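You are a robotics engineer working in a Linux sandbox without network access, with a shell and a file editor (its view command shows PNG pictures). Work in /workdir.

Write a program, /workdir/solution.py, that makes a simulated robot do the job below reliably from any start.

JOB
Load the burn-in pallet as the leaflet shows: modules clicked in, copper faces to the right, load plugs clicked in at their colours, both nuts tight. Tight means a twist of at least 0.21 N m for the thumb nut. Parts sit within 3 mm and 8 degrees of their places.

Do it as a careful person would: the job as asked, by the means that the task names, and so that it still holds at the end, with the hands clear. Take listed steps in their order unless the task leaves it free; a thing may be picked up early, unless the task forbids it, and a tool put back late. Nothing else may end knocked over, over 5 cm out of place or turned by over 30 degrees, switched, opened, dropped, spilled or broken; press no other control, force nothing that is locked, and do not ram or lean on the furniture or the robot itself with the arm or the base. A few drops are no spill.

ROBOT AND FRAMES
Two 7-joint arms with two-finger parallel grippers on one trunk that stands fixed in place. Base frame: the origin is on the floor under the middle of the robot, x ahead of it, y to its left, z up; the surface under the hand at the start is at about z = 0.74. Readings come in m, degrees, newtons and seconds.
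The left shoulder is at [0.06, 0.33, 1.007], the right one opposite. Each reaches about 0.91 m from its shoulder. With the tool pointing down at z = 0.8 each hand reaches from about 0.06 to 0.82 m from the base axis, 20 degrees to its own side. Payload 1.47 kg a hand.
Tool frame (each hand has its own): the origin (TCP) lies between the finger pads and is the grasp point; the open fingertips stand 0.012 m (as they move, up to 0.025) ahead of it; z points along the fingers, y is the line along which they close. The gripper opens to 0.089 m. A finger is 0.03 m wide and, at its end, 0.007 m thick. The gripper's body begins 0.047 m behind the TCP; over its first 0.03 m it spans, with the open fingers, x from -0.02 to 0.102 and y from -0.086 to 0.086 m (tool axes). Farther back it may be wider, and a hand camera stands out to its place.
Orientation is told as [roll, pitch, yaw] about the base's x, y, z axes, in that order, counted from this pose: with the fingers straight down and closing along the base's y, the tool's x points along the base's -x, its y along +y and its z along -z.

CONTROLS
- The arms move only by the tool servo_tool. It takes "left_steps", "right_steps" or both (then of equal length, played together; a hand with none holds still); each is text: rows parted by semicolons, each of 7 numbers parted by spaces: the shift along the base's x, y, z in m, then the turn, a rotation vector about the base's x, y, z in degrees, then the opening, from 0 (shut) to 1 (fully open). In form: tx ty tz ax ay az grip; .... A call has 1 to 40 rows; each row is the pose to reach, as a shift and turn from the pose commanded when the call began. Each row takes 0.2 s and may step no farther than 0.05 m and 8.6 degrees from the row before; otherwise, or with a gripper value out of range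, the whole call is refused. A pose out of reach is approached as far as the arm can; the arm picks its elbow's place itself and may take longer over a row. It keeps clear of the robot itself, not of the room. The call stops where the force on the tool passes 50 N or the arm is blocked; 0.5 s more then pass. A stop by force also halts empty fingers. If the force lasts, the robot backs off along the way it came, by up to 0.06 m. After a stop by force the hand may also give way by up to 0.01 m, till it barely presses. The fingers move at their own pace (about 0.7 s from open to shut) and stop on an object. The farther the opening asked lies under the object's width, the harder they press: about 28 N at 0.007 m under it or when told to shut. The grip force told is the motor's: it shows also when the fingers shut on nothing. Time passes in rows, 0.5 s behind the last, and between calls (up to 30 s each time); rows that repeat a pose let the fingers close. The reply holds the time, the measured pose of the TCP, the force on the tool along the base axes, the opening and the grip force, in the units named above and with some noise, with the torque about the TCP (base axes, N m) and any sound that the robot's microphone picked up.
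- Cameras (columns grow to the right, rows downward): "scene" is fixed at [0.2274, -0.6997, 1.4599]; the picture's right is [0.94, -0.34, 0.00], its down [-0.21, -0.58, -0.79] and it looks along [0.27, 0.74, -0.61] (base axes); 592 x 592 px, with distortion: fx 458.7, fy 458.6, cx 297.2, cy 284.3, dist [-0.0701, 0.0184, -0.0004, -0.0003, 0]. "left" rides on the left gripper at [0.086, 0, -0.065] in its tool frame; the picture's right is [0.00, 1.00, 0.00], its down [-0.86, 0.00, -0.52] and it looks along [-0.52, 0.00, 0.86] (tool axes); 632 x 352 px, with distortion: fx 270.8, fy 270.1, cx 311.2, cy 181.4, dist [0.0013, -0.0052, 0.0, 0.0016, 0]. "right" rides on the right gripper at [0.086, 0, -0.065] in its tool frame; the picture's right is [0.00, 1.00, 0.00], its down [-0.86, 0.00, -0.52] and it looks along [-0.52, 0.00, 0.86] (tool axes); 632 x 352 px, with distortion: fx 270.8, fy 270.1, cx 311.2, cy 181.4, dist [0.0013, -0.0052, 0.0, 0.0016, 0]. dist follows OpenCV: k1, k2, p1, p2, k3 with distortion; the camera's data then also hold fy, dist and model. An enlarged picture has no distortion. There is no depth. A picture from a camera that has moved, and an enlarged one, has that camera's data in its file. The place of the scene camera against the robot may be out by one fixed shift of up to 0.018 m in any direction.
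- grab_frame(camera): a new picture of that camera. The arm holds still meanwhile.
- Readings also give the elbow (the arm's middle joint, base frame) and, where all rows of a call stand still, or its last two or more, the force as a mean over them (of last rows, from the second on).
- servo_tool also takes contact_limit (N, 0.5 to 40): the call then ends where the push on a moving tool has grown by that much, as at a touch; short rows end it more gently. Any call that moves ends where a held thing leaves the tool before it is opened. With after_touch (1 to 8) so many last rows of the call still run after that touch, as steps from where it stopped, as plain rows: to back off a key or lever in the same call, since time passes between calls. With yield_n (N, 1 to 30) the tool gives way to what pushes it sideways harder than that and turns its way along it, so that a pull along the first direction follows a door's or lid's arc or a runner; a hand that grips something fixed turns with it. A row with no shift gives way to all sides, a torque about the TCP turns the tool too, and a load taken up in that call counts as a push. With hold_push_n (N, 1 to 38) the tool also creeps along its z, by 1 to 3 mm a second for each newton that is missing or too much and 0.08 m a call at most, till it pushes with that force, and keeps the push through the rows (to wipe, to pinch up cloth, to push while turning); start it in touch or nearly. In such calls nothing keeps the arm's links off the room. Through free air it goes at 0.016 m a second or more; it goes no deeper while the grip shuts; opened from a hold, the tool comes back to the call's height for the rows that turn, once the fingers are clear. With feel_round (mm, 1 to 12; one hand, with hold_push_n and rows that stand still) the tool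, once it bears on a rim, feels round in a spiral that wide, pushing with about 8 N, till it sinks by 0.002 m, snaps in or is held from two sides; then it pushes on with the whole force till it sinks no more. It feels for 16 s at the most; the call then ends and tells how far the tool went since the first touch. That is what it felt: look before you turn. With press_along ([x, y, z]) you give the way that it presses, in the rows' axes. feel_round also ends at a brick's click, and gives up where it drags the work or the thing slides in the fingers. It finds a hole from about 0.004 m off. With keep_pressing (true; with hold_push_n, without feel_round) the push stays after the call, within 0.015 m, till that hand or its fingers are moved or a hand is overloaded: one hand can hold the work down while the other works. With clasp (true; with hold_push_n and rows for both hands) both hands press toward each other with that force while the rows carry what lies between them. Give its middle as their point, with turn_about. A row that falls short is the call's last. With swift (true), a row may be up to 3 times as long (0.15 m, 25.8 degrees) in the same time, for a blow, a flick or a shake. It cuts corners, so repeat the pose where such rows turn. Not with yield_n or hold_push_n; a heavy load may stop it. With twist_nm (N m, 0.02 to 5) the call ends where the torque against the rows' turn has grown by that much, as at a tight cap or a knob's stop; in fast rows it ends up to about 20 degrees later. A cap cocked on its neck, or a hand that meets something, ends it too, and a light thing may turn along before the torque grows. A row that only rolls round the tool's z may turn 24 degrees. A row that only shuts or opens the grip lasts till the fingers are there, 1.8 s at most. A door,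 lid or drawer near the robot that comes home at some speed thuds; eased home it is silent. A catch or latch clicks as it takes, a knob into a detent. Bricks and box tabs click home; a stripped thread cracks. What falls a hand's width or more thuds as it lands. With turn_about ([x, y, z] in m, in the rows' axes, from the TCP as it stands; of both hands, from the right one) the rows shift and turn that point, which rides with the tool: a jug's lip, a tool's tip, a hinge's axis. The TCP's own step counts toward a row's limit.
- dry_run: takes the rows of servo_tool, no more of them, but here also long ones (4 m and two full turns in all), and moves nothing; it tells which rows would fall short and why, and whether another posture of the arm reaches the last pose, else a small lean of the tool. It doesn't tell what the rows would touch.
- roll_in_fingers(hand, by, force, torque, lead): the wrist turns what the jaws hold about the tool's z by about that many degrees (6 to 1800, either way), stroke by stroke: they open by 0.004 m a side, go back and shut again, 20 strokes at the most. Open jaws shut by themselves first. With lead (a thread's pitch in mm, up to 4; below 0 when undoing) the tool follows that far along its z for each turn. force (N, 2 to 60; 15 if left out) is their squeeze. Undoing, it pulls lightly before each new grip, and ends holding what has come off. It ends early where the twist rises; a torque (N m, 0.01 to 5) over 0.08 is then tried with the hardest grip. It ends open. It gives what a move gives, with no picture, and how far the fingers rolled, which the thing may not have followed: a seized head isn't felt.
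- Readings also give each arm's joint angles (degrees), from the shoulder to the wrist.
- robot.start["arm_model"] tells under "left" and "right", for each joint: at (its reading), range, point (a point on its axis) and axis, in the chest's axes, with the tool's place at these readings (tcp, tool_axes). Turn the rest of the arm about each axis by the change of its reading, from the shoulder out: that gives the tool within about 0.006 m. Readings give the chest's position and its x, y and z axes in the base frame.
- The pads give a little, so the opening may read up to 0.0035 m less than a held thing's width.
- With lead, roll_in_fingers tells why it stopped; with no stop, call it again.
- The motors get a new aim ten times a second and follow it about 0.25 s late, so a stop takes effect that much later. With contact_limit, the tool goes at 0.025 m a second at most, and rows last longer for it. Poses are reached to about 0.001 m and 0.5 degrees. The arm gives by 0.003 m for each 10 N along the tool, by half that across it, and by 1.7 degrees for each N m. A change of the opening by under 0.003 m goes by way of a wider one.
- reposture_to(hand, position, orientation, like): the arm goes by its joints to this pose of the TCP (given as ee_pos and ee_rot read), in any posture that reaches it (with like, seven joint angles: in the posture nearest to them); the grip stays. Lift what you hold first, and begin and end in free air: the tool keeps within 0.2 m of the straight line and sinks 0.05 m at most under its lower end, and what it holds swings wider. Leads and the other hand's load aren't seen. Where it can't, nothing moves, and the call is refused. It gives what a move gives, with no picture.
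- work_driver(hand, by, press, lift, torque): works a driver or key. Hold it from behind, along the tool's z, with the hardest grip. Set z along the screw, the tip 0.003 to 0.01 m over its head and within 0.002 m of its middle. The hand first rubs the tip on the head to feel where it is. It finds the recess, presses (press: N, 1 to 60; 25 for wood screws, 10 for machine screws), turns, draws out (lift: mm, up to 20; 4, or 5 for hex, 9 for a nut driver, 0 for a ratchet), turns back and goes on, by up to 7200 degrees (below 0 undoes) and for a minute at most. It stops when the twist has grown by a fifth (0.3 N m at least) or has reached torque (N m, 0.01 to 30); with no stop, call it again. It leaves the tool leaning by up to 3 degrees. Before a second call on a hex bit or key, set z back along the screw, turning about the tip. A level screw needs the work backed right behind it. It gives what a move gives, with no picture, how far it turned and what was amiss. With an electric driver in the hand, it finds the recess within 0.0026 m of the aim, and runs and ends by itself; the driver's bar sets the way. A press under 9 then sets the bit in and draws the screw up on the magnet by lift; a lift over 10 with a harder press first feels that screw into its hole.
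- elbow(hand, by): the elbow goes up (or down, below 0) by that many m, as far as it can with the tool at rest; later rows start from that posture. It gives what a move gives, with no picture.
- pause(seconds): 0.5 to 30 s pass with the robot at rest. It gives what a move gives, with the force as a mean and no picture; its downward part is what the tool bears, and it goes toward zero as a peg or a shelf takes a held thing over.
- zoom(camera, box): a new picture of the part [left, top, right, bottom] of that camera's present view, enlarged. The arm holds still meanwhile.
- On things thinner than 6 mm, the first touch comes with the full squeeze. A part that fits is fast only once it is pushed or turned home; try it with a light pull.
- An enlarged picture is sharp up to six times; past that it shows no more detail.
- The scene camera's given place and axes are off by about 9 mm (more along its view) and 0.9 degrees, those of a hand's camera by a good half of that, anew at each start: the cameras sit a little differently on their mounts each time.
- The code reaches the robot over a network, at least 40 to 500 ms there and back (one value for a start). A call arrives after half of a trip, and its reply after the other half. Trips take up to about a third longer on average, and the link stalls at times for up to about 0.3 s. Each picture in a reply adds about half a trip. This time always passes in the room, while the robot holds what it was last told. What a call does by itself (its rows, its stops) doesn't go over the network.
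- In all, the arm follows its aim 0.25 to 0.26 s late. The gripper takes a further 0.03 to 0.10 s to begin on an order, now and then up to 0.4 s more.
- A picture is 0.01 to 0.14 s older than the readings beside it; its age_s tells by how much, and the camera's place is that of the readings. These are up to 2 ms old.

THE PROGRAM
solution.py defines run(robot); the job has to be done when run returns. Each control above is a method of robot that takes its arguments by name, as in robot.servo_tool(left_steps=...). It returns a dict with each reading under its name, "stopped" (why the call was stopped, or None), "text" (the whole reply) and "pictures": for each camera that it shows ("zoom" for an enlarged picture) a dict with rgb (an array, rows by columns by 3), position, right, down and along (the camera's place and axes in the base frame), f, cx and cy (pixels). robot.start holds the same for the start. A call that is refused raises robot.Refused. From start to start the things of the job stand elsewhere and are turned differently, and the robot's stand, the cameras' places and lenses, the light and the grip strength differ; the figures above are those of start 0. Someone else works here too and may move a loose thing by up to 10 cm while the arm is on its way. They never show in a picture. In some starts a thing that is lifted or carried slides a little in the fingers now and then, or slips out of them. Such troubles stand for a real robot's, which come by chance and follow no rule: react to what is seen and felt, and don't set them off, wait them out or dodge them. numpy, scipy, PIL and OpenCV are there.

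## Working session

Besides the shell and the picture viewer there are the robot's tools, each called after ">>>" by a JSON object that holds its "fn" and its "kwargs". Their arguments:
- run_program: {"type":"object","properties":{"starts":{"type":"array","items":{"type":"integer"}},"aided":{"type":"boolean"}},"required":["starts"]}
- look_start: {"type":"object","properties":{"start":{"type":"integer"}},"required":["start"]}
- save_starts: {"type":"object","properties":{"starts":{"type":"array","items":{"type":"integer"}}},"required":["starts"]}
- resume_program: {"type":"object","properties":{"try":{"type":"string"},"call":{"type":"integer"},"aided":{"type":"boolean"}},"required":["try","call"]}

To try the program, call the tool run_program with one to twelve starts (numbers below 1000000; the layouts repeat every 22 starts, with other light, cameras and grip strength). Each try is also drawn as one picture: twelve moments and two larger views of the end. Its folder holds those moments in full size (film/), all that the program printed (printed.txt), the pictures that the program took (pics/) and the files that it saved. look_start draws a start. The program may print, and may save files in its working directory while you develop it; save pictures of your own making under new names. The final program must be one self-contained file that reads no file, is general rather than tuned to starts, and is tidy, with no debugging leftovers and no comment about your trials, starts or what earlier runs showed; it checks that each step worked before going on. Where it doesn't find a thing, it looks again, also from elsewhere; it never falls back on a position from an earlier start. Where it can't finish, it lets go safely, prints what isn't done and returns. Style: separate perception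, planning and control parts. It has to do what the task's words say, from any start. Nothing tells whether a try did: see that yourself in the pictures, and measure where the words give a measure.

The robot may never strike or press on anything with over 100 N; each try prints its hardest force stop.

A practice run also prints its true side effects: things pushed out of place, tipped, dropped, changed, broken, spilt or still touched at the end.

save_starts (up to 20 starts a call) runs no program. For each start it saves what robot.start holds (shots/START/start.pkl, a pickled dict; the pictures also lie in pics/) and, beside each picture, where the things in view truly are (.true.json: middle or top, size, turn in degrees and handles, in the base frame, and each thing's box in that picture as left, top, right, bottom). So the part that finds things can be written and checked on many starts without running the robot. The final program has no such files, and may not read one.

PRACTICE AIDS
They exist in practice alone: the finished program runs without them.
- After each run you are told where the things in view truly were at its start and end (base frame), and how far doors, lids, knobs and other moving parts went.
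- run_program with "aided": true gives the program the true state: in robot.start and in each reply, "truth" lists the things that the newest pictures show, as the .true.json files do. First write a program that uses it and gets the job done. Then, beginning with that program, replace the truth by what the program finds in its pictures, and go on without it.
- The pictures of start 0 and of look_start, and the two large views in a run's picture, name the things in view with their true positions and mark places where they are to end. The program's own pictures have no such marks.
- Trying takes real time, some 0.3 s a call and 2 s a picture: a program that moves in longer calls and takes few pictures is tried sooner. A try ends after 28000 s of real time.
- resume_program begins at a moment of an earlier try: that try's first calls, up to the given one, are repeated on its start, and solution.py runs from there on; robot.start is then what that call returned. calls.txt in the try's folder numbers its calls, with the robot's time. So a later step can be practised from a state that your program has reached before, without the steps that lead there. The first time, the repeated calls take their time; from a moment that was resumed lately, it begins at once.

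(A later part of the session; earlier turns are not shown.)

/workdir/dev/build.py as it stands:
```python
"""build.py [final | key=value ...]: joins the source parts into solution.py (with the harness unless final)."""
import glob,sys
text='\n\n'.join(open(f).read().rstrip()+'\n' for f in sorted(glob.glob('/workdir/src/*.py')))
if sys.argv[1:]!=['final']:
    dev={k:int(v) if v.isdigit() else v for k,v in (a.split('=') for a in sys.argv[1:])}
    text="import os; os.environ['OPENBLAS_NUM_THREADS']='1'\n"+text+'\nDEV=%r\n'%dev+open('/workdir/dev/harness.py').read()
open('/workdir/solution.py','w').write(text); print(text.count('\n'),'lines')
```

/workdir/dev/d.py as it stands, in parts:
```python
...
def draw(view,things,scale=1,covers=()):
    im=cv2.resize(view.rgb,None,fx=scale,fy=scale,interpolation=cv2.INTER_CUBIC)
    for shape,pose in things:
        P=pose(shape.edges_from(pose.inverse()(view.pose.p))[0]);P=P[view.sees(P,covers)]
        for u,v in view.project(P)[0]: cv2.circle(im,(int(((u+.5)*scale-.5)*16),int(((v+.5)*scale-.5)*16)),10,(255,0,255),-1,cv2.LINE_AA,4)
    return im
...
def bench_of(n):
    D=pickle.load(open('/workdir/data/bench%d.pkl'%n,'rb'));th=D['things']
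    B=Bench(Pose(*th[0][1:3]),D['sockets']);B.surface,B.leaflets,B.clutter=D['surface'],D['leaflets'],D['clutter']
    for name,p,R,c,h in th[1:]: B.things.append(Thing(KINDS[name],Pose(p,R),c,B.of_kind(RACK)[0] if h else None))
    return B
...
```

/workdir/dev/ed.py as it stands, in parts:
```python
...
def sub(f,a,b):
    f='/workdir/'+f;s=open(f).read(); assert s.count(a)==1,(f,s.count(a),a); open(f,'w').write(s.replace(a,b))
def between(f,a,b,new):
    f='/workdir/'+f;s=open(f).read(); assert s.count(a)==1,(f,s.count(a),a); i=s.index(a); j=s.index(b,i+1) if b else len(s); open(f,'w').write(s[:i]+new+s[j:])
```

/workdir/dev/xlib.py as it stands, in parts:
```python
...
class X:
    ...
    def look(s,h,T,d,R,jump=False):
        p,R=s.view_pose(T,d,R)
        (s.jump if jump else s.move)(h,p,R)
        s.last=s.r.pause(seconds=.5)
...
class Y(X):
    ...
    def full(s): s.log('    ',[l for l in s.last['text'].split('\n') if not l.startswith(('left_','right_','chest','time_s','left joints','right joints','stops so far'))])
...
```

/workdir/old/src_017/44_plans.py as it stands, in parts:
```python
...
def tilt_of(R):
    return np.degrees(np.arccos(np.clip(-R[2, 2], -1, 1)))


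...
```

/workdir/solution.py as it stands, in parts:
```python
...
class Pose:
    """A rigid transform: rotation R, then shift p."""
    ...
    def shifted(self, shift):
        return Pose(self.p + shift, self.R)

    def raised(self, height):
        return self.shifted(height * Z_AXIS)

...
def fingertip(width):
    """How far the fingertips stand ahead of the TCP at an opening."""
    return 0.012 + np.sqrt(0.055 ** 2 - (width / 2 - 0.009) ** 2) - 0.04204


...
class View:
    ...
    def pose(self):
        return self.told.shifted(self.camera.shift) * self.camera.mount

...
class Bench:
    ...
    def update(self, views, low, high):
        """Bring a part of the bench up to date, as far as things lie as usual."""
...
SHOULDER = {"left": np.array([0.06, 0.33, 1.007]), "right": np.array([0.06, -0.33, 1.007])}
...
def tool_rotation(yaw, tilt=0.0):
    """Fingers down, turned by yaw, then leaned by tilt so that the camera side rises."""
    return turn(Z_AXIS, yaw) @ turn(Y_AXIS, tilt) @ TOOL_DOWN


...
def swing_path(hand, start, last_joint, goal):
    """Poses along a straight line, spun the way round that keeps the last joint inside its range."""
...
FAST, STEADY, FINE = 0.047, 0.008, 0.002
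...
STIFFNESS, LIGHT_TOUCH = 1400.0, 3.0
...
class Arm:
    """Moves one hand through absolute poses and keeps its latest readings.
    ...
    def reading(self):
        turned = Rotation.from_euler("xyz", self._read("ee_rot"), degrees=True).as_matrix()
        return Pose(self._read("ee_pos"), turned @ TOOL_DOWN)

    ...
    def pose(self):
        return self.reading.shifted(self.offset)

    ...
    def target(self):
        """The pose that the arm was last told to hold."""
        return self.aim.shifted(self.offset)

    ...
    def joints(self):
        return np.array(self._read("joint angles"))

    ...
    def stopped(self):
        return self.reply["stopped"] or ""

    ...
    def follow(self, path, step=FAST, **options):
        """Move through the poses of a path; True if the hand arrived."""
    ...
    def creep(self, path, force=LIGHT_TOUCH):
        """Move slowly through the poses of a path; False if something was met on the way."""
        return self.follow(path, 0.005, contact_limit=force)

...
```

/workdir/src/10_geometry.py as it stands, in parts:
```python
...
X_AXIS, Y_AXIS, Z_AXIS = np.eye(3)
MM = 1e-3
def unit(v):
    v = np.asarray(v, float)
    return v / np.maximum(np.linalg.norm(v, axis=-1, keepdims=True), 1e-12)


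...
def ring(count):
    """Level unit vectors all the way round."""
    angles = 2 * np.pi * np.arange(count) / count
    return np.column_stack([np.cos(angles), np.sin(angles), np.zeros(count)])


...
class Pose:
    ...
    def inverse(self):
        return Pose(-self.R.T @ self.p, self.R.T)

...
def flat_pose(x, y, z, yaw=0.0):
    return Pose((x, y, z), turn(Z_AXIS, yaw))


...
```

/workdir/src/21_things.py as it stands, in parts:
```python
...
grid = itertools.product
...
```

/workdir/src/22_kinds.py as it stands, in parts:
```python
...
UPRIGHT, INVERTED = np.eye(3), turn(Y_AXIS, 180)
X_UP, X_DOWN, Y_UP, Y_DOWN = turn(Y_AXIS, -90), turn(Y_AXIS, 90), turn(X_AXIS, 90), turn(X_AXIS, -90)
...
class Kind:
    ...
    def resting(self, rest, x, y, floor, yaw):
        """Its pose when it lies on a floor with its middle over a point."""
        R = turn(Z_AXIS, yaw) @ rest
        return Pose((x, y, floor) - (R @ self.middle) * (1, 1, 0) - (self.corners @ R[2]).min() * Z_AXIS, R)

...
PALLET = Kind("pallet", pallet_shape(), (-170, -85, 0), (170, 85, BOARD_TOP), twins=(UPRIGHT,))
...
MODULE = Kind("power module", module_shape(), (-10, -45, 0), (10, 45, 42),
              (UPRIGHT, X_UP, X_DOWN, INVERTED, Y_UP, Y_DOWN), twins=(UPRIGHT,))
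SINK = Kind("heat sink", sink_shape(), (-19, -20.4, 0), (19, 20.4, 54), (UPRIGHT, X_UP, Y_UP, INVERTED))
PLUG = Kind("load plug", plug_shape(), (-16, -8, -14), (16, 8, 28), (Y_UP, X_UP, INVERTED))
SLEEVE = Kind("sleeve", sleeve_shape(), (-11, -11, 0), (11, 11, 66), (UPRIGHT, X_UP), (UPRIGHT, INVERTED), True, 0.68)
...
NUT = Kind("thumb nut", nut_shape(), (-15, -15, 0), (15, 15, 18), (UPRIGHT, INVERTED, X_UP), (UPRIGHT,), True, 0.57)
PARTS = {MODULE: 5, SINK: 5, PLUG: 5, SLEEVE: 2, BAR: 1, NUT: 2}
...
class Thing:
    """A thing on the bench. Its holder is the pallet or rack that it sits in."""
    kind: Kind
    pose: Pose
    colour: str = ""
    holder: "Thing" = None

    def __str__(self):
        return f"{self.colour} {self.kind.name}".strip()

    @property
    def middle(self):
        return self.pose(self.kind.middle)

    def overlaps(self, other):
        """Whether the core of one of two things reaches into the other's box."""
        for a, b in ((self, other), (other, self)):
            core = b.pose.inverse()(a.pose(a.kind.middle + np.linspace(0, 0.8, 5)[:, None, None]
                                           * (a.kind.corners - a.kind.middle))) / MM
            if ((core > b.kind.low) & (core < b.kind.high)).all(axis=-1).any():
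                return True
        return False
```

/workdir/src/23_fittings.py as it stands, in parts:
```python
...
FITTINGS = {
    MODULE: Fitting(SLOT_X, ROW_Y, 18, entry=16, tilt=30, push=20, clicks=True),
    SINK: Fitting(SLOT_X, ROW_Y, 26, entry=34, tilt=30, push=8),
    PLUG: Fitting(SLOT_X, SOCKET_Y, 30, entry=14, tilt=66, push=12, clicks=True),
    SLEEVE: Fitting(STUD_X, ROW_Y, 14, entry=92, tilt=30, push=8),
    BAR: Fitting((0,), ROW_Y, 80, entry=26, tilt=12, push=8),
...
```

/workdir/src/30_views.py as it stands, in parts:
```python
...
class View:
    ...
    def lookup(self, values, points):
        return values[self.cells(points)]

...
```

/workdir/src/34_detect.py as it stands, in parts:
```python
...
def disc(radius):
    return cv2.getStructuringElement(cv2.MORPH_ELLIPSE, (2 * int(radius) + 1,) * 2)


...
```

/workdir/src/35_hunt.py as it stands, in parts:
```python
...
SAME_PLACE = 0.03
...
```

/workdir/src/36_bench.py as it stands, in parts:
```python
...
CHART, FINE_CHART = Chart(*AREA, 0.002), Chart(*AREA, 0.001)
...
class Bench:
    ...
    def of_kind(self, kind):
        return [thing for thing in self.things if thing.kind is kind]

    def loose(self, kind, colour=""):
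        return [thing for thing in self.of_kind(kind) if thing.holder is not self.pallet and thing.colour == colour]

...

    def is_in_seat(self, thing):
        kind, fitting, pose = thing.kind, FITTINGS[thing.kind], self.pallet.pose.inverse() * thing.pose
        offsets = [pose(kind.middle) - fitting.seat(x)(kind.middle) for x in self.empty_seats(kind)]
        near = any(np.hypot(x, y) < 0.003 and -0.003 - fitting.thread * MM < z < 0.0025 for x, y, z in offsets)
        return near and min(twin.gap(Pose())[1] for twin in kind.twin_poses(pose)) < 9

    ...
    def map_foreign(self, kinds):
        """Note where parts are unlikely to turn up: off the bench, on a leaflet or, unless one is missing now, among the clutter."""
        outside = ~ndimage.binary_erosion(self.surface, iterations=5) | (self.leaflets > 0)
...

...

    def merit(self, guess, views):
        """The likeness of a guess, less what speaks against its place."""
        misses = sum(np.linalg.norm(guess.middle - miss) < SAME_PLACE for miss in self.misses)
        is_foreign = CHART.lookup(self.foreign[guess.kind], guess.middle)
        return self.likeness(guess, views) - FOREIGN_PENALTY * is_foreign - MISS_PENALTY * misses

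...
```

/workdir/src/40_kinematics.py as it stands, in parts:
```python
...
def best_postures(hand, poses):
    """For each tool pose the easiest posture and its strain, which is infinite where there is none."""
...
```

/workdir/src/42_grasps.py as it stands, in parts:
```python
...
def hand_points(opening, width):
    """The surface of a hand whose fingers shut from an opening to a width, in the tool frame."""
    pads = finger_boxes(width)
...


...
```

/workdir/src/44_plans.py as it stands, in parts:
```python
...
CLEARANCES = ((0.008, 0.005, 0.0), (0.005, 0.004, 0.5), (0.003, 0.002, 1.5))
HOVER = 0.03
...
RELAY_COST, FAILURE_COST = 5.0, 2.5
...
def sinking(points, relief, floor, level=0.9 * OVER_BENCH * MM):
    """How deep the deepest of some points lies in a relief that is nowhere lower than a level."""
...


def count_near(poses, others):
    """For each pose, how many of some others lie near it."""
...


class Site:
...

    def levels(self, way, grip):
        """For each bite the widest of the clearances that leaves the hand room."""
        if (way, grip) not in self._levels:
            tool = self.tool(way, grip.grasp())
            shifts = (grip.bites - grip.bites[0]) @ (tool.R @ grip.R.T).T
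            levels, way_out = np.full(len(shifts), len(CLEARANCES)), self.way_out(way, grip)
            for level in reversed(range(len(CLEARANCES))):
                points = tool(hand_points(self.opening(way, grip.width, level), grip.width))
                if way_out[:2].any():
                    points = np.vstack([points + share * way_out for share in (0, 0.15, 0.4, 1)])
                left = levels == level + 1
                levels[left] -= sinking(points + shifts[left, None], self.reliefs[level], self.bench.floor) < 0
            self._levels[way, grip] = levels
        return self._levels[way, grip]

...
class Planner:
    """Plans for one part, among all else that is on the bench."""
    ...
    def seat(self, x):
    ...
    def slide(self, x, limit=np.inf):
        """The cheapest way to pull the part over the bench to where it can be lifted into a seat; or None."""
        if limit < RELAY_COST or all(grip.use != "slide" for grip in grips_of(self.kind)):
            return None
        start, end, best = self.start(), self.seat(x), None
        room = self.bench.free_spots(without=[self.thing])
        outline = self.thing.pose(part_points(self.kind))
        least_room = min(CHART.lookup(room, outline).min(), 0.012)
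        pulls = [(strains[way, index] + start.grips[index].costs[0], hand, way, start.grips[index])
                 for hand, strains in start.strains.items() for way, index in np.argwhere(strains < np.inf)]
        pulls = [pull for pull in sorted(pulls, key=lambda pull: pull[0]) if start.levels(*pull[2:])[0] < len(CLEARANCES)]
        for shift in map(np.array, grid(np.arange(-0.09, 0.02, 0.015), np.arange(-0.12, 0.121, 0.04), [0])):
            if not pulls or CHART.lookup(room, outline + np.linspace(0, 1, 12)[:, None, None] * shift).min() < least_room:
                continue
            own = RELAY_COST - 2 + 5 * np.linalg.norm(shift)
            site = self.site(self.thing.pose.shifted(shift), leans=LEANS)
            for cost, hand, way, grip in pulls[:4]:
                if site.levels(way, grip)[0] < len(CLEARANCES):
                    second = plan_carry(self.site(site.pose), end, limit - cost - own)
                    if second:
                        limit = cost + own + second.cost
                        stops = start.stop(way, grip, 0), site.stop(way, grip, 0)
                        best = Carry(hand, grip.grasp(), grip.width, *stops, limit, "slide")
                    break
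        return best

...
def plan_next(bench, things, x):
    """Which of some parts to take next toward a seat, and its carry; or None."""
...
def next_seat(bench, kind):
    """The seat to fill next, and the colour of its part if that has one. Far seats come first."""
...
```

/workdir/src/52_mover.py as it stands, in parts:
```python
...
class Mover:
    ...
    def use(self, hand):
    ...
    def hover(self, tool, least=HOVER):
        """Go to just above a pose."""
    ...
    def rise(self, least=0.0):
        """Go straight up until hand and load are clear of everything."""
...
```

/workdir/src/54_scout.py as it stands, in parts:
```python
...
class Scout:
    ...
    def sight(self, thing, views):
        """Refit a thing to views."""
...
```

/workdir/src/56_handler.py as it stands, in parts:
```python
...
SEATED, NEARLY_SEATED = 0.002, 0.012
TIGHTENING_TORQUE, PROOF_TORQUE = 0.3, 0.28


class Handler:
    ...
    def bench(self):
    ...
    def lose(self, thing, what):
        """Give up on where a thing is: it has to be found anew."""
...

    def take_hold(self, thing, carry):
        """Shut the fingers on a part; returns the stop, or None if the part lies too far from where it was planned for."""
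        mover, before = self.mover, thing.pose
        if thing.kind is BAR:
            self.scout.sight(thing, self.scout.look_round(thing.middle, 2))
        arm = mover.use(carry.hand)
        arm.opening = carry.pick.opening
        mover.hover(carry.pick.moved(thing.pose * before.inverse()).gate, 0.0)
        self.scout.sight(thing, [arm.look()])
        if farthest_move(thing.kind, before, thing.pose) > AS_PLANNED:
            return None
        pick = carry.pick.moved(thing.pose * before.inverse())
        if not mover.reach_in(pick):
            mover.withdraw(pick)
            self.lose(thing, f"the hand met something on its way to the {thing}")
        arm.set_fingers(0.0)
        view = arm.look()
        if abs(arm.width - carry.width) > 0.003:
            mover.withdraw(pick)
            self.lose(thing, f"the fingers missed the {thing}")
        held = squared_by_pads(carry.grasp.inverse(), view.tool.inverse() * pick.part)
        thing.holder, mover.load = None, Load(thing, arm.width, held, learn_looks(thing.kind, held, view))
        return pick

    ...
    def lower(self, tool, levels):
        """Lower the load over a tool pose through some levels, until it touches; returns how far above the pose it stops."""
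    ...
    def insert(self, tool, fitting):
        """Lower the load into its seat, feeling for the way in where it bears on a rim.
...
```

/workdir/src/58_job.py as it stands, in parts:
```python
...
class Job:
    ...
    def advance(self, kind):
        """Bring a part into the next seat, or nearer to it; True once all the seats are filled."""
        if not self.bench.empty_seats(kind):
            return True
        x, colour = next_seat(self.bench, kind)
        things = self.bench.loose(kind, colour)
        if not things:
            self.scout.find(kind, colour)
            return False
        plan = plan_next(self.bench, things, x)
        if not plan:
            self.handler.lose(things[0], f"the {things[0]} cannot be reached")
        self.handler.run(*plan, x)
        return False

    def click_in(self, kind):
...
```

```bash
cd /workdir; cp solution.py old/solution_024.py; python3 dev/build.py final; cat >> solution.py <<'EOF'


def run(robot):
    np.set_printoptions(precision=1, suppress=True, linewidth=200)
    r = robot.pause(seconds=0.5)
    robot.start.update({k: v for k, v in r.items() if k != 'pictures'})
    arms = {h: Arm(robot, h) for h in SHOULDER}
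    arm = min(arms.values(), key=lambda a: np.linalg.norm(a.reading.p[:2] - (0.62, -0.08)))
    print(arm.hand, arm.reading.p)
    arm.opening = 0.0
    def truth(name, near):
        T = robot.grab_frame(camera='scene')['truth'] + robot.grab_frame(camera=arm.hand)['truth']
        t = min((t for t in T if name in t['name']), key=lambda t: np.linalg.norm(np.array(t['centre'])[:2] - near[:2]))
        print('   truth', name, np.array(t['centre']) * 1e3, {k: t[k] for k in t if k in ('yaw', 'tilt', 'size')})
        return np.array(t['centre'])
    def drag(name, near, top, shift, force):
        c = truth(name, np.array(near))
        tool = Pose((c[0], c[1], c[2] + top + fingertip(0.0)), tool_rotation(180))
        arm.follow([arm.target.raised(max(0, 0.93 - arm.target.p[2]))])
        arm.follow(swing_path(arm.hand, arm.target, arm.joints[6], tool.raised(0.1)) + [tool.raised(0.02)] * 2)
        arm.creep([tool.raised(FINE * k) for k in range(3, -6, -1)], force)
        print('touch', (arm.pose.p - tool.p) * 1e3, arm.force, arm.stopped[:30])
        start = arm.target
        for k in (1, 2, 3):
            arm.creep([start.shifted(np.array(shift) * k / 3)] * 2, 8.0)
            print('drag', (arm.pose.p - tool.p) * 1e3, arm.force, arm.stopped[:30])
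        arm.follow([arm.target.raised(0.05)], STEADY)
        return truth(name, c + np.array(shift))
    c = drag('module', (0.624, -0.083), 0.01, (-0.015, 0, 0), 3.0)
    c = drag('module', c, 0.01, (0.0, 0.015, 0), 3.0)
    c = drag('module', c, 0.01, (0.0, 0.03, 0), 1.5)
    c = drag('plug', (0.547, -0.235), 0.008, (-0.03, 0.0, 0), 3.0)
    c = drag('sink', (0.48, -0.382), 0.027, (-0.03, 0.0, 0), 2.0)
EOF
```

```text
2863 lines
```

>>> {"fn": "resume_program", "kwargs": {"try": "024_start4405", "call": 88, "aided": true}}

```text
start 4405: the program ran to its end; ended at 247 s after 56 calls; force stops 0; side effects: none; picture: runs/025_start4405/film.png
truly, at the start (base frame, m): burn-in pallet middle [0.596, -0.015, 0.793], turned -91.0 degrees; locking bar middle [0.739, -0.015, 0.746], turned -83.0 degrees; heat sink middle [0.452, -0.161, 0.767], turned -9.0 degrees; heat sink middle [0.48, -0.382, 0.767], turned 168.0 degrees; heat sink middle [0.665, -0.452, 0.767], turned -90.0 degrees; heat sink middle [0.768, -0.321, 0.767], turned 160.0 degrees; heat sink middle [0.384, -0.252, 0.767], turned 100.0 degrees; long sleeve middle [0.428, 0.261, 0.773], turned -133.0 degrees; long sleeve middle [0.775, 0.288, 0.773], turned -116.0 degrees; power module middle [0.441, 0.143, 0.761], turned -118.0 degrees; power module middle [0.553, 0.282, 0.761], turned -114.0 degrees; power module middle [0.528, 0.368, 0.761], turned -53.0 degrees; power module middle [0.649, 0.225, 0.761], turned -93.0 degrees; power module middle [0.738, 0.349, 0.761], turned 103.0 degrees; white load plug middle [0.547, -0.235, 0.748], turned -2.0 degrees; yellow load plug middle [0.656, -0.351, 0.748], turned -177.0 degrees
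truly, at the end (base frame, m): burn-in pallet middle [0.596, -0.015, 0.793], turned -91.0 degrees; locking bar middle [0.739, -0.015, 0.746], turned -83.0 degrees; heat sink middle [0.452, -0.161, 0.767], turned -9.0 degrees; heat sink middle [0.477, -0.382, 0.767], turned 168.0 degrees; heat sink middle [0.665, -0.452, 0.767], turned -90.0 degrees; heat sink middle [0.768, -0.321, 0.767], turned 160.0 degrees; heat sink middle [0.384, -0.252, 0.767], turned 100.0 degrees; long sleeve middle [0.428, 0.261, 0.773], turned -133.0 degrees; long sleeve middle [0.775, 0.288, 0.773], turned -116.0 degrees; power module middle [0.623, -0.083, 0.784], turned -26.0 degrees; power module middle [0.553, 0.282, 0.761], turned -114.0 degrees; power module middle [0.528, 0.368, 0.761], turned -53.0 degrees; power module middle [0.619, -0.12, 0.779], turned -91.0 degrees; power module middle [0.738, 0.349, 0.761], turned 103.0 degrees; white load plug middle [0.544, -0.235, 0.748], turned -2.0 degrees; yellow load plug middle [0.656, -0.351, 0.748], turned -177.0 degrees
right [ 0.6 -0.1  0.9]
   truth module [624. -83. 784.] {'size': [0.02, 0.09, 0.042], 'yaw': 46.0, 'tilt': 90}
touch [ 1.  -0.1  0.3] [0.  0.7 0.9] stopped in row 9 (right hand):
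drag [-4.3 -0.8  1.4] [-0.4  0.2  0.8] 
drag [-9.9  0.4  0.2] [ 0.   0.2 -0.6] 
drag [-15.7   0.   -0. ] [-0.2 -1.2  0.4] 
   truth module [623. -83. 784.] {'size': [0.02, 0.09, 0.042], 'yaw': -24.0, 'tilt': 90}
   truth module [623. -83. 784.] {'size': [0.02, 0.09, 0.042], 'yaw': -24.0, 'tilt': 90}
touch [-0.5  0.2  0.2] [0.7 0.3 1.2] stopped in row 8 (right hand):
drag [-0.6  5.3  0.1] [ 0.2 -0.6  0.9] 
drag [-0.3 10.3  0.2] [0.5 0.1 0.2] 
drag [-0.1 15.4  0.4] [-0.5  0.7 -0.8] 
   truth module [623. -83. 784.] {'size': [0.02, 0.09, 0.042], 'yaw': -25.0, 'tilt': 90}
   truth module [623. -83. 784.] {'size': [0.02, 0.09, 0.042], 'yaw': -25.0, 'tilt': 90}
touch [ 0.7 -0.1  0.2] [-0.7 -0.7  0.8] stopped in row 8 (right hand):
drag [ 0.1 10.4  0.1] [ 0.7  1.  -0.2] 
drag [-0.7 19.4  0.5] [ 0.2  0.6 -0.8] 
drag [-0.8 30.1  0.2] [-0.1  0.2  0.3] 
   truth module [623. -83. 784.] {'size': [0.02, 0.09, 0.042], 'yaw': -26.0, 'tilt': 90}
   truth plug [ 547. -235.  748.] {'size': [0.032, 0.016, 0.042], 'yaw': -2.0, 'tilt': 90}
touch [ 1.7  0.  -0. ] [-0.1  0.2 -0.7] stopped in row 9 (right hand):
drag [-9.1  0.   0.2] [-0.2 -0.1  0.3] 
drag [-19.9   0.4   0.3] [-0.2 -0.2 -0.7] 
drag [-29.2   0.    0.1] [1.  0.2 1.7] 
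   truth plug [ 544. -235.  748.] {'size': [0.032, 0.016, 0.042], 'yaw': -2.0, 'tilt': 90}
   truth sink [ 480. -382.  767.] {'size': [0.038, 0.041, 0.054], 'yaw': 168.0, 'tilt': 0}
touch [-0.4 -0.7  0.1] [-0.2  1.1  0.2] stopped in row 8 (right hand):
drag [-10.2   0.3   0.1] [-0.4  0.7  0.5] 
drag [-20.6   0.    1.2] [ 0.  -0.5 -0.1] 
drag [-29.7  -0.1   0.6] [ 0.3 -0.5 -0.3] 
   truth sink [ 477. -382.  767.] {'size': [0.038, 0.041, 0.054], 'yaw': 168.0, 'tilt': 0}
```

```bash
cd /workdir; python3 - <<'EOF'
s=open('solution.py').read()
s=s.replace("""            arm.creep([start.shifted(np.array(shift) * k / 3)] * 2, 8.0)
""","""            arm.follow([start.shifted(np.array(shift) * (k - 1) / 3).raised(-force / STIFFNESS)] + [start.shifted(np.array(shift) * k / 3).raised(-force / STIFFNESS)] * 3, FINE)
""").replace("for k in range(3, -6, -1)], force)","for k in range(3, -6, -1)])")
s=s.replace("(-0.015, 0, 0), 3.0)","(-0.015, 0, 0), 5.0)").replace("(0.0, 0.015, 0), 3.0)","(0.0, 0.015, 0), 5.0)").replace("(0.0, 0.03, 0), 1.5)","(0.0, 0.03, 0), 3.0)").replace("(-0.03, 0.0, 0), 2.0)","(-0.03, 0.0, 0), 3.0)")
open('solution.py','w').write(s)
EOF
```

```text
(no output)
```

>>> {"fn": "resume_program", "kwargs": {"try": "024_start4405", "call": 88, "aided": true}}

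```text
start 4405: the program ran to its end; ended at 260 s after 56 calls; force stops 0; side effects: none; picture: runs/026_start4405/film.png
truly, at the start (base frame, m): burn-in pallet middle [0.596, -0.015, 0.793], turned -91.0 degrees; locking bar middle [0.739, -0.015, 0.746], turned -83.0 degrees; heat sink middle [0.452, -0.161, 0.767], turned -9.0 degrees; heat sink middle [0.48, -0.382, 0.767], turned 168.0 degrees; heat sink middle [0.665, -0.452, 0.767], turned -90.0 degrees; heat sink middle [0.768, -0.321, 0.767], turned 160.0 degrees; heat sink middle [0.384, -0.252, 0.767], turned 100.0 degrees; long sleeve middle [0.428, 0.261, 0.773], turned -133.0 degrees; long sleeve middle [0.775, 0.288, 0.773], turned -116.0 degrees; power module middle [0.441, 0.143, 0.761], turned -118.0 degrees; power module middle [0.553, 0.282, 0.761], turned -114.0 degrees; power module middle [0.528, 0.368, 0.761], turned -53.0 degrees; power module middle [0.649, 0.225, 0.761], turned -93.0 degrees; power module middle [0.738, 0.349, 0.761], turned 103.0 degrees; white load plug middle [0.547, -0.235, 0.748], turned -2.0 degrees; yellow load plug middle [0.656, -0.351, 0.748], turned -177.0 degrees
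truly, at the end (base frame, m): burn-in pallet middle [0.596, -0.015, 0.793], turned -91.0 degrees; locking bar middle [0.739, -0.015, 0.746], turned -83.0 degrees; heat sink middle [0.452, -0.161, 0.767], turned -9.0 degrees; heat sink middle [0.451, -0.382, 0.767], turned 168.0 degrees; heat sink middle [0.665, -0.452, 0.767], turned -90.0 degrees; heat sink middle [0.768, -0.321, 0.767], turned 160.0 degrees; heat sink middle [0.384, -0.252, 0.767], turned 100.0 degrees; long sleeve middle [0.428, 0.261, 0.773], turned -133.0 degrees; long sleeve middle [0.775, 0.288, 0.773], turned -116.0 degrees; power module middle [0.619, -0.075, 0.783], turned -91.0 degrees; power module middle [0.553, 0.282, 0.761], turned -114.0 degrees; power module middle [0.528, 0.368, 0.761], turned -53.0 degrees; power module middle [0.619, -0.12, 0.779], turned -91.0 degrees; power module middle [0.738, 0.349, 0.761], turned 103.0 degrees; white load plug middle [0.518, -0.235, 0.748], turned -2.0 degrees; yellow load plug middle [0.656, -0.351, 0.748], turned -177.0 degrees
right [ 0.6 -0.1  0.9]
   truth module [624. -83. 784.] {'size': [0.02, 0.09, 0.042], 'yaw': 46.0, 'tilt': 90}
touch [ 0.5 -0.2  0.1] [-0.3  1.2  0.3] stopped in row 8 (right hand):
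drag [-2.3 -0.1  0.1] [ 2.  -0.5  5.3] 
drag [-7.2  0.5  0.3] [ 2.5 -0.4  5.9] 
drag [-13.1   0.    0.2] [ 2.7 -0.1  6.7] 
   truth module [615. -82. 784.] {'size': [0.02, 0.09, 0.042], 'yaw': -105.0, 'tilt': 90}
   truth module [615. -82. 784.] {'size': [0.02, 0.09, 0.042], 'yaw': -105.0, 'tilt': 90}
touch [-0.4  0.   0.3] [-0.3  0.1  0.1] stopped in row 8 (right hand):
drag [1.6 3.1 0.3] [-0.8 -2.8  6.2] 
drag [ 1.4  7.8 -0.1] [-0.2 -3.5  6.8] 
drag [ 1.3 13.4 -0.5] [ 0.5 -3.3  7.1] 
   truth module [619. -76. 784.] {'size': [0.02, 0.09, 0.042], 'yaw': -91.0, 'tilt': 84}
   truth module [619. -76. 784.] {'size': [0.02, 0.09, 0.042], 'yaw': -91.0, 'tilt': 84}
touch [0.3 0.3 0.4] [-0.5  0.   0.1] stopped in row 7 (right hand):
drag [ 0.5 10.2 -0.9] [ 0.1 -1.   1.9] 
drag [-0.3 20.3 -1.2] [ 0.1 -0.4  0.1] 
drag [ 0.1 29.8 -2.1] [ 0.  -0.2 -0.4] 
   truth module [619. -75. 783.] {'size': [0.02, 0.09, 0.042], 'yaw': -91.0, 'tilt': 74}
   truth plug [ 547. -235.  748.] {'size': [0.032, 0.016, 0.042], 'yaw': -2.0, 'tilt': 90}
touch [ 0.7 -0.4  0.1] [0.3 0.4 0.1] stopped in row 8 (right hand):
drag [-8.1  0.1  0.1] [0.3 0.3 3. ] 
drag [-18.    0.2   0.1] [ 1.6 -0.5  4.1] 
drag [-27.6   0.5  -0. ] [1.5 0.1 4.7] 
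   truth plug [ 518. -235.  748.] {'size': [0.032, 0.016, 0.042], 'yaw': -2.0, 'tilt': 90}
   truth sink [ 480. -382.  767.] {'size': [0.038, 0.041, 0.054], 'yaw': 168.0, 'tilt': 0}
touch [-0.2 -0.3  0.1] [-0.2 -0.2  0.5] stopped in row 8 (right hand):
drag [-9.2 -0.2 -0. ] [0.7 0.2 2.8] 
drag [-19.5  -0.5   0.2] [ 0.8 -0.3  3. ] 
drag [-29.2   0.2  -0. ] [ 1.3 -0.2  2.7] 
   truth sink [ 451. -382.  767.] {'size': [0.038, 0.041, 0.054], 'yaw': 168.0, 'tilt': 0}
```

```bash
cd /workdir; cat dev/ed.py; cat > src/45_strokes.py <<'EOF'
# =============================================================================
# Planning: nudging a part that the fingers cannot get round
# =============================================================================

NUDGES = (0.015, 0.028, 0.042, 0.06)
RUN_UP, LEAST_DEPTH, MOST_DEPTH = 0.005, 0.005, 0.025
PRESSING_COST, HEMMED_IN_COST = 1.5, 4.0


@dataclass
class Stroke:
    """A level move of the shut fingers that takes a part along: from behind it, or else pressing on its top."""
    start: Pose
    shift: np.ndarray
    presses: bool
    hand: str = ""


def free_shifts(bench, thing):
    """The level shifts of a part that keep it on the bench, with nothing in its way."""
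    relief, outline = cv2.erode(bench.relief(0.0, without=[thing]), disc(2)), thing.pose(thing.kind.shape.edges[:, :3])
    for length, way in grid(NUDGES, ring(16) @ bench.pallet.pose.R.T):
        depths = sinking(outline + np.arange(0, length, 0.002)[:, None, None] * way, relief, bench.floor, 0.0)
        if depths.max() < max(depths[0], 0.0) + 0.002 and CHART.lookup(bench.surface, outline + 2 * length * way).all():
            yield length * way


def strokes_along(shift, thing, own_relief, relief, floor):
    """The strokes for a shift that leave the hand room, given the reliefs of the part and of all else."""
    length, way = np.linalg.norm(shift), unit(shift)
    steps = np.arange(-thing.kind.shape.radius - 0.03, length, 0.002)
    for yaw, tilt in grid(np.degrees(np.arctan2(way[1], way[0])) + np.arange(0, 360, 90), (0, -15, 15)):
        tool = Pose(thing.middle, tool_rotation(yaw, tilt)) * Pose(-fingertip(0.0) * Z_AXIS)
        trail = tool(hand_points(0.0, 0.0)) + steps[:, None, None] * way
        over_part, over_rest = sinking(trail, own_relief, floor, -np.inf), sinking(trail, relief, floor)
        top = over_part.max()
        touch = steps[np.argmax(over_part > top - MOST_DEPTH)]
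        level = over_rest[(steps > touch - RUN_UP) & (steps < touch + length)].max(initial=top - MOST_DEPTH)
        if level < top - LEAST_DEPTH:
            yield Stroke(tool.shifted((touch - RUN_UP) * way).raised(level), shift + RUN_UP * way, False)
        elif over_rest[steps > 0].max() < top:
            yield Stroke(tool.raised(top), shift, True)


def plan_nudge(bench, thing):
    """The best stroke to bring a part to where the fingers have room, or at least elsewhere; or None."""
    planner, options = Planner(bench, thing), []
    holds = list(dict.fromkeys((way, grip) for _, _, way, grip in planner.start(leans=[0]).holds()))[:40]
    own_relief = np.full(FINE_CHART.shape, -1.0, np.float32)
    FINE_CHART.draw(own_relief, thing.corners, thing.corners[:, 2].max() - bench.floor, 0.0)
    for shift in free_shifts(bench, thing):
        strokes = list(strokes_along(shift, thing, own_relief, planner.reliefs[-1], bench.floor))
        if not strokes:
            continue
        site, starts = planner.site(thing.pose.shifted(shift)), [stroke.start for stroke in strokes]
        is_freed = any(site.levels(*hold).min() < len(CLEARANCES) - 1 for hold in holds)
        costs = 30 * np.linalg.norm(shift) if is_freed else HEMMED_IN_COST + 30 * (NUDGES[-1] - np.linalg.norm(shift))
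        costs += PRESSING_COST * (1 + bench.misses_near(thing)) * np.array([stroke.presses for stroke in strokes])
        costs += FAILURE_COST * count_near(starts, bench.failed_reaches) + 10 * (1 + np.array([start.R[2, 2] for start in starts]))
        for hand in SHOULDER:
            strains = best_postures(hand, [stroke.start.shifted(stroke.shift / 2).raised(HOVER) for stroke in strokes])[1]
            options += [(cost, replace(stroke, hand=hand)) for cost, stroke in zip(costs + strains, strokes) if cost < np.inf]
    return min(options, key=lambda option: option[0])[1] if options else None
EOF
python3 - <<'EOF'
import sys; sys.path.insert(0,'dev')
from ed import *
sub('src/44_plans.py','''    def levels(self, way, grip):
        """For each bite''','''    def holds(self):
        """The cost, hand, way and grip of each hold that an arm can reach, the cheapest first."""
        holds = [(strains[way, index] + self.grips[index].costs[0], hand, way, self.grips[index])
                 for hand, strains in self.strains.items() for way, index in np.argwhere(strains < np.inf)]
        return sorted(holds, key=lambda hold: hold[0])

    def levels(self, way, grip):
        """For each bite''')
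sub('src/44_plans.py','''        pulls = [(strains[way, index] + start.grips[index].costs[0], hand, way, start.grips[index])
                 for hand, strains in start.strains.items() for way, index in np.argwhere(strains < np.inf)]
        pulls = [pull for pull in sorted(pulls, key=lambda pull: pull[0]) if start.levels(*pull[2:])[0] < len(CLEARANCES)]
''','''        pulls = [pull for pull in start.holds() if start.levels(*pull[2:])[0] < len(CLEARANCES)]
''')
sub('src/22_kinds.py','''    def overlaps(self, other):''','''    @property
    def corners(self):
        return self.pose(self.kind.corners)

    def overlaps(self, other):''')
sub('src/36_bench.py','''        misses = sum(np.linalg.norm(guess.middle - miss) < SAME_PLACE for miss in self.misses)
''','')
sub('src/36_bench.py','MISS_PENALTY * misses','MISS_PENALTY * self.misses_near(guess)')
sub('src/36_bench.py','''    def merit(self, guess, views):''','''    def misses_near(self, thing):
        """How often a part has been given up at about the place of a thing."""
        return sum(np.linalg.norm(thing.middle - miss) < SAME_PLACE for miss in self.misses)

    def merit(self, guess, views):''')
sub('src/36_bench.py','''    def is_in_seat(self, thing):''','''    def is_on_pallet(self, thing):
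        return (np.abs(self.pallet.pose.inverse()(thing.corners)[:, :2]) / MM < PALLET.high[:2]).all(axis=1).any()

    def is_in_seat(self, thing):''')
sub('src/58_job.py','''        plan = plan_next(self.bench, things, x)
        if not plan:
            self.handler.lose(things[0], f"the {things[0]} cannot be reached")
        self.handler.run(*plan, x)
        return False
''','''        things = list(filter(self.bench.is_on_pallet, things)) or things
        if plan := plan_next(self.bench, things, x):
            self.handler.run(*plan, x)
        else:
            self.handler.nudge(min(things, key=self.bench.misses_near))
        return False
''')
sub('src/58_job.py','''        """Bring a part into the next seat, or nearer to it; True once all the seats are filled."""''','''        """Bring a part into the next seat, or nearer to it, first any that lies on the pallet; True once all seats are filled."""''')
sub('src/56_handler.py','''    def take_hold(self, thing, carry):''','''    def nudge(self, thing):
        """Shift a part that cannot be picked up as it lies, and give up on where it is."""
        if stroke := plan_nudge(self.bench, thing):
            arm = self.mover.use(stroke.hand)
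            arm.opening = 0.0
            self.mover.hover(stroke.start)
            self.scout.sight(thing, [arm.look()])
            if self.lower(stroke.start, FINE * np.arange(3, -12 if stroke.presses else -1, -1)) < LEAST_DEPTH:
                start = arm.target.raised(-stroke.presses * NUDGING_FORCE / STIFFNESS)
                arm.follow([start], FINE)
                arm.creep([start.shifted(stroke.shift)] * 2, NUDGING_FORCE)
                arm.follow([arm.target.shifted(FINE * (Z_AXIS if stroke.presses else -unit(stroke.shift)))], FINE)
            self.mover.rise(HOVER)
        self.lose(thing, f"the {thing} could not be picked up as it lay")

    def take_hold(self, thing, carry):''')
sub('src/56_handler.py','''TIGHTENING_TORQUE, PROOF_TORQUE = 0.3, 0.28
''','''TIGHTENING_TORQUE, PROOF_TORQUE = 0.3, 0.28
NUDGING_FORCE = 5.0
''')
EOF
cat > dev/z1.py <<'EOF'
from r import *
np.set_printoptions(precision=1,suppress=True,linewidth=200)
def show(c): return c and '%s %s w%.0f c%.1f pick %s t%.0f o%.0f -> %s t%.0f'%(c.use,c.hand,c.width*1e3,c.cost,c.pick.tool.p*1e3,tilt_of(c.pick.tool.R),c.pick.opening*1e3,c.place.tool.p*1e3,tilt_of(c.place.tool.R))
def scene(n,upto,count):
    B=bench_of(n);B.map_foreign(PARTS)
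    for kind in PARTS:
        for t in B.of_kind(kind)[:count if kind is upto else 9]:
            x,c=next_seat(B,kind);t=B.loose(kind,c)[0];t.pose=B.pallet.pose*FITTINGS[kind].seat(x);t.holder=B.pallet
        if kind is upto: return B
def test(name,n,kind,count,rest,x,y,z,yaw):
    B=scene(n,kind,count);sx,c=next_seat(B,kind);t=B.loose(kind,c)[0];t.holder=None
    t.pose=B.pallet.pose*kind.resting(rest,x*MM,y*MM,z*MM,yaw)
    t0=time.time();p=plan_next(B,[t],sx);print(name,'seat',sx,B.is_on_pallet(t),show(p and p[1]),'%.1fs'%(time.time()-t0))
    t0=time.time();s=plan_nudge(B,t);I=B.pallet.pose.inverse()
    print('   nudge',s and (s.hand,s.presses,'tip',I(s.start(fingertip(0)*Z_AXIS))*1e3,'shift',I.R@s.shift*1e3,'y',I.R@s.start.R[:,1],'tilt',round(tilt_of(s.start.R))),'%.1fs'%(time.time()-t0))
if __name__=='__main__':
    test('mod side',5,MODULE,1,X_DOWN,67,30,33.7,3)
    test('mod between',5,MODULE,1,UPRIGHT,78,25,14,0)
    test('mod between2',5,MODULE,2,UPRIGHT,78,25,14,0)
    test('plug between',5,PLUG,1,Y_UP,78,-18,33.7,0)
    test('plug between x',5,PLUG,1,X_UP,78,-18,14,90)
    test('nut between',5,NUT,0,X_UP,78,-11,14,0)
    test('nut between up',5,NUT,0,UPRIGHT,78,-11,26.7,0)
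    test('nut by sleeve',5,NUT,0,INVERTED,135,0,14,0)
    test('sleeve by stud',5,SLEEVE,0,X_UP,134,25,14,90)
    test('sink',5,SINK,1,X_UP,60,25,60,0)
EOF
cd dev; OMP_NUM_THREADS=1 python3 -u z1.py
```

```text
"""Small text-editing helpers (development)."""
def sub(f,a,b):
    f='/workdir/'+f;s=open(f).read(); assert s.count(a)==1,(f,s.count(a),a); open(f,'w').write(s.replace(a,b))
def between(f,a,b,new):
    f='/workdir/'+f;s=open(f).read(); assert s.count(a)==1,(f,s.count(a),a); i=s.index(a); j=s.index(b,i+1) if b else len(s); open(f,'w').write(s[:i]+new+s[j:])
mod side seat 52 True None 3.4s
   nudge ('right', False, 'tip', array([ 67. , -35.6,  35.5]), 'shift', array([ 0., 65.,  0.]), 'y', array([ 1., -0.,  0.]), 'tilt', 0) 3.2s
mod between seat 52 True None 1.4s
   nudge ('right', True, 'tip', array([78., 25., 56.]), 'shift', array([ 0., 60.,  0.]), 'y', array([ 1., -0.,  0.]), 'tilt', 0) 1.0s
mod between2 seat 0 True None 1.2s
   nudge ('right', True, 'tip', array([78., 25., 56.]), 'shift', array([ 0., 60.,  0.]), 'y', array([ 1., -0.,  0.]), 'tilt', 0) 0.8s
plug between seat 52 True None 3.0s
   nudge ('right', True, 'tip', array([ 78. , -18. ,  53.7]), 'shift', array([  5.7, -13.9,   0. ]), 'y', array([0.9, 0.4, 0. ]), 'tilt', 15) 0.2s
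plug between x seat 52 True None 2.3s
   nudge ('left', False, 'tip', array([ 62. , -56.5,  35.5]), 'shift', array([ 7.7, 18.5,  0. ]), 'y', array([ 0.9, -0.4,  0. ]), 'tilt', 0) 0.6s
nut between seat 150 True None 2.3s
   nudge None 0.2s
nut between up seat 150 True None 3.0s
   nudge None 0.2s
nut by sleeve seat 150 True None 3.0s
   nudge ('right', False, 'tip', array([135. , -34.2,  24.8]), 'shift', array([ 0., 20.,  0.]), 'y', array([ 1., -0.,  0.]), 'tilt', 0) 2.7s
sleeve by stud seat 150 True carry right w66 c5.8 pick [ 617.5 -160.4  780.9] t40 o72 -> [420.   -3.7 770. ] t5 19.3s
   nudge ('right', False, 'tip', array([154.6,  74.8,  15.9]), 'shift', array([ -7.7, -18.5,   0. ]), 'y', array([ 0.9, -0.4,  0. ]), 'tilt', 0) 1.8s
sink seat -52 True fit left w41 c7.0 pick [620.3 -37.  828.3] t60 o57 -> [622.2  46.7 830.6] t30 0.4s
   nudge ('right', False, 'tip', array([60. , 66.5, 73. ]), 'shift', array([ -0., -20.,   0.]), 'y', array([ 1., -0.,  0.]), 'tilt', 0) 5.1s
```

```bash
cd /workdir; cat > src/45_strokes.py <<'EOF'
# =============================================================================
# Planning: nudging a part that the fingers cannot get round
# =============================================================================

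NUDGES = (0.015, 0.028, 0.042, 0.06)
OFF_CENTRE = np.array([(0, 0, 0), (0, -4, 0), (0, 4, 0), (8, 0, 0)]) * MM
RUN_UP, LEAST_DEPTH, MOST_DEPTH = 0.005, 0.005, 0.025
PRESSING_COST, HEMMED_IN_COST = 1.5, 4.0


@dataclass
class Stroke:
    """A level move of the shut fingers that takes a part along: from behind it, or else pressing on its top."""
    start: Pose
    shift: np.ndarray
    presses: bool
    cost: float
    hand: str = ""


class Nudger:
    """Plans a stroke for one part."""

    def __init__(self, bench, thing):
        self.bench, self.thing = bench, thing
        self.others, self.own = bench.relief(MM, without=[thing]), np.zeros(FINE_CHART.shape, np.float32)
        FINE_CHART.draw(self.own, thing.corners, thing.corners[:, 2].max() - bench.floor, 0.0)

    def free_shifts(self):
        """The level shifts that keep the part on the bench, with nothing in its way."""
        bench, relief = self.bench, cv2.erode(self.others, disc(3))
        outline = self.thing.pose(self.thing.kind.shape.edges[:, :3])
        for length, way in grid(NUDGES, ring(16) @ bench.pallet.pose.R.T):
            depths = sinking(outline + np.arange(0, length, 0.002)[:, None, None] * way, relief, bench.floor, 0.0)
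            if depths.max() < max(depths[0], 0.0) + 0.002 and CHART.lookup(bench.surface, outline + 2 * length * way).all():
                yield length * way

    def strokes(self, shift):
        """The strokes for a shift that leave the hand room."""
        length, way, floor = np.linalg.norm(shift), unit(shift), self.bench.floor
        heading = flat_pose(*self.thing.middle, np.degrees(np.arctan2(way[1], way[0])))
        steps = np.arange(-self.thing.kind.shape.radius - 0.03, length, 0.002)
        for offset, yaw, tilt in grid(OFF_CENTRE, range(0, 360, 90), (0, -15, 15)):
            tool = heading * Pose(offset, tool_rotation(yaw, tilt)) * Pose(-fingertip(0.0) * Z_AXIS)
            trail = tool(hand_points(0.0, 0.0)) + steps[:, None, None] * way
            over_part, over_others = sinking(trail, self.own, floor), sinking(trail, self.others, floor) + MM
            top, cost = over_part.max(), 50 * np.linalg.norm(offset) + abs(tilt) / 40
            touch = steps[np.argmax(over_part > max(top - MOST_DEPTH, over_part.min() + MM))]
            level = over_others[(steps > touch - RUN_UP) & (steps < touch + length)].max(initial=top - MOST_DEPTH)
            if level < top - LEAST_DEPTH:
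                yield Stroke(tool.shifted((touch - RUN_UP) * way).raised(level), shift + RUN_UP * way, False, cost)
            elif over_others[steps > 0].max() < top:
                yield Stroke(tool.raised(top), shift, True, cost + PRESSING_COST * (1 + self.bench.misses_near(self.thing)))

    def plan(self):
        """The best stroke to bring the part to where the fingers have room, or else far away; or None."""
        planner, options = Planner(self.bench, self.thing), []
        holds = list(dict.fromkeys(hold[2:] for hold in planner.start(leans=[0]).holds()))[:40]
        for shift in self.free_shifts():
            if strokes := list(self.strokes(shift)):
                site, starts = planner.site(self.thing.pose.shifted(shift)), [stroke.start for stroke in strokes]
                is_freed = any(site.levels(*hold).min() < len(CLEARANCES) - 1 for hold in holds)
                share = np.linalg.norm(shift) / NUDGES[-1]
                cost = 2 * share if is_freed else HEMMED_IN_COST * (2 - share)
                for hand in SHOULDER:
                    strains = best_postures(hand, [start.shifted(shift / 2).raised(HOVER) for start in starts])[1]
                    costs = cost + strains + FAILURE_COST * count_near(starts, self.bench.failed_reaches)
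                    options += [replace(stroke, cost=stroke.cost + more, hand=hand) for stroke, more in zip(strokes, costs) if more < np.inf]
        return min(options, key=lambda stroke: stroke.cost, default=None)
EOF
sed -i 's/plan_nudge(self.bench, thing)/Nudger(self.bench, thing).plan()/' src/56_handler.py; sed -i 's/plan_nudge(B,t)/Nudger(B,t).plan()/; s/(s.hand,s.presses,/(s.hand,s.presses,round(s.cost,1),/' dev/z1.py
cd dev; OMP_NUM_THREADS=1 python3 -u z1.py
```

```text
mod side seat 52 True None 3.4s
   nudge ('right', False, np.float64(2.0), 'tip', array([ 67. , -35.6,  35.5]), 'shift', array([ 0., 65.,  0.]), 'y', array([ 1., -0.,  0.]), 'tilt', 0) 11.5s
mod between seat 52 True None 1.2s
   nudge ('right', False, np.float64(2.0), 'tip', array([78. , 90.6, 31. ]), 'shift', array([ -0., -65.,   0.]), 'y', array([ 1., -0.,  0.]), 'tilt', 0) 2.6s
mod between2 seat 0 True None 1.2s
   nudge ('right', False, np.float64(2.0), 'tip', array([78. , 90.6, 31. ]), 'shift', array([ -0., -65.,   0.]), 'y', array([ 1., -0.,  0.]), 'tilt', 0) 2.6s
plug between seat 52 True None 3.2s
   nudge ('right', True, np.float64(8.9), 'tip', array([ 78. , -18. ,  53.7]), 'shift', array([  5.7, -13.9,   0. ]), 'y', array([0.9, 0.4, 0. ]), 'tilt', 15) 0.5s
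plug between x seat 52 True None 2.4s
   nudge ('left', False, np.float64(7.0), 'tip', array([ 62. , -56.5,  31.5]), 'shift', array([ 7.7, 18.5,  0. ]), 'y', array([ 0.9, -0.4,  0. ]), 'tilt', 0) 2.2s
nut between seat 150 True None 2.5s
   nudge ('left', True, np.float64(8.9), 'tip', array([ 78., -19.,  44.]), 'shift', array([ -0., -15.,   0.]), 'y', array([ 1., -0.,  0.]), 'tilt', 0) 0.9s
nut between up seat 150 True None 3.0s
   nudge ('left', True, np.float64(8.9), 'tip', array([ 78. , -19. ,  44.7]), 'shift', array([ -0., -15.,   0.]), 'y', array([ 1., -0.,  0.]), 'tilt', 0) 0.5s
nut by sleeve seat 150 True None 3.1s
   nudge ('right', True, np.float64(3.7), 'tip', array([138.1,  -7.4,  36. ]), 'shift', array([ 16.1, -38.8,   0. ]), 'y', array([0.9, 0.4, 0. ]), 'tilt', 15) 10.8s
sleeve by stud seat 150 True carry right w66 c5.8 pick [ 617.5 -160.4  780.9] t40 o72 -> [420.   -3.7 770. ] t5 21.4s
   nudge ('right', False, np.float64(7.0), 'tip', array([154.6,  74.8,  15.8]), 'shift', array([ -7.7, -18.5,   0. ]), 'y', array([ 0.9, -0.4,  0. ]), 'tilt', 0) 6.0s
sink seat -52 True fit left w41 c7.0 pick [620.3 -37.  828.3] t60 o57 -> [622.2  46.7 830.6] t30 0.4s
   nudge ('right', False, np.float64(0.5), 'tip', array([60. , 66.5, 73. ]), 'shift', array([ -0., -20.,   0.]), 'y', array([ 1., -0.,  0.]), 'tilt', 0) 18.4s
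```

```bash
cd /workdir; cp old/src_024/44_plans.py src/44_plans.py; python3 - <<'EOF'
import sys; sys.path.insert(0,'dev')
from ed import *
between('src/45_strokes.py','    def plan(self):',None,'''    def plan(self):
        """The best stroke to bring the part to where there is less beside it, or None."""
        middle, options = self.thing.middle, []
        crowding = cv2.GaussianBlur(np.float32(self.others > self.own.max() - 2 * LEAST_DEPTH), (0, 0), ELBOW_ROOM / MM) + 0.005
        costs = [(np.linalg.norm(shift) / NUDGES[-1] + CROWDING_COST * np.divide(*FINE_CHART.lookup(crowding, [middle + shift, middle])),
                  shift) for shift in self.free_shifts()]
        for cost, shift in sorted(costs, key=lambda entry: entry[0]):
            if all(cost < stroke.cost for stroke in options) and (strokes := list(self.strokes(shift))):
                failures = count_near([stroke.start for stroke in strokes], self.bench.failed_reaches)
                for hand in SHOULDER:
                    strains = best_postures(hand, [stroke.start.shifted(shift / 2).raised(HOVER) for stroke in strokes])[1]
                    options += [replace(stroke, cost=stroke.cost + more, hand=hand)
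                                for stroke, more in zip(strokes, cost + strains + FAILURE_COST * failures) if more < np.inf]
        return min(options, key=lambda stroke: stroke.cost, default=None)
''')
sub('src/45_strokes.py','PRESSING_COST, HEMMED_IN_COST = 1.5, 4.0','ELBOW_ROOM = 0.02\nPRESSING_COST, CROWDING_COST = 1.5, 4.0')
sub('src/45_strokes.py','cv2.erode(self.others, disc(3))','cv2.erode(self.others, np.ones((5, 5)))')
sub('src/56_handler.py','''            arm = self.mover.use(stroke.hand)
            arm.opening = 0.0
''','''            self.bench.failed_reaches.append(stroke.start)
            arm = self.mover.use(stroke.hand)
            arm.opening = 0.0
''')
EOF
cd dev; sed -i 's/^    t0=time.time();p=plan_next/    if len(sys.argv)>1: t0=time.time();p=plan_next/' z1.py; OMP_NUM_THREADS=1 python3 -u z1.py
```

```text
   nudge ('right', False, np.float64(2.0), 'tip', array([ 67. , -35.6,  35.5]), 'shift', array([ 0., 65.,  0.]), 'y', array([ 1., -0.,  0.]), 'tilt', 0) 7.8s
   nudge ('right', False, np.float64(2.1), 'tip', array([ 78. , -40.6,  31.5]), 'shift', array([ 0., 65.,  0.]), 'y', array([ 1., -0.,  0.]), 'tilt', 0) 0.4s
   nudge ('right', False, np.float64(2.1), 'tip', array([ 78. , -40.6,  31.5]), 'shift', array([ 0., 65.,  0.]), 'y', array([ 1., -0.,  0.]), 'tilt', 0) 0.4s
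   nudge None 0.1s
   nudge ('left', True, np.float64(4.2), 'tip', array([ 78., -18.,  46.]), 'shift', array([ -0., -15.,   0.]), 'y', array([ 1., -0.,  0.]), 'tilt', 0) 0.9s
   nudge ('left', True, np.float64(4.9), 'tip', array([ 78., -19.,  44.]), 'shift', array([ -0., -15.,   0.]), 'y', array([ 1., -0.,  0.]), 'tilt', 0) 0.2s
   nudge ('left', True, np.float64(4.8), 'tip', array([ 78. , -19. ,  44.7]), 'shift', array([ -0., -15.,   0.]), 'y', array([ 1., -0.,  0.]), 'tilt', 0) 0.4s
   nudge ('right', True, np.float64(3.4), 'tip', array([138.1,  -7.4,  36. ]), 'shift', array([ 16.1, -38.8,   0. ]), 'y', array([0.9, 0.4, 0. ]), 'tilt', 15) 4.5s
   nudge ('right', False, np.float64(4.4), 'tip', array([134. , -26.9,  26.9]), 'shift', array([ 0., 20.,  0.]), 'y', array([ 1., -0.,  0.]), 'tilt', 15) 4.6s
   nudge ('right', False, np.float64(4.3), 'tip', array([60. , 66.5, 73. ]), 'shift', array([ -0., -20.,   0.]), 'y', array([ 1., -0.,  0.]), 'tilt', 0) 3.0s
```

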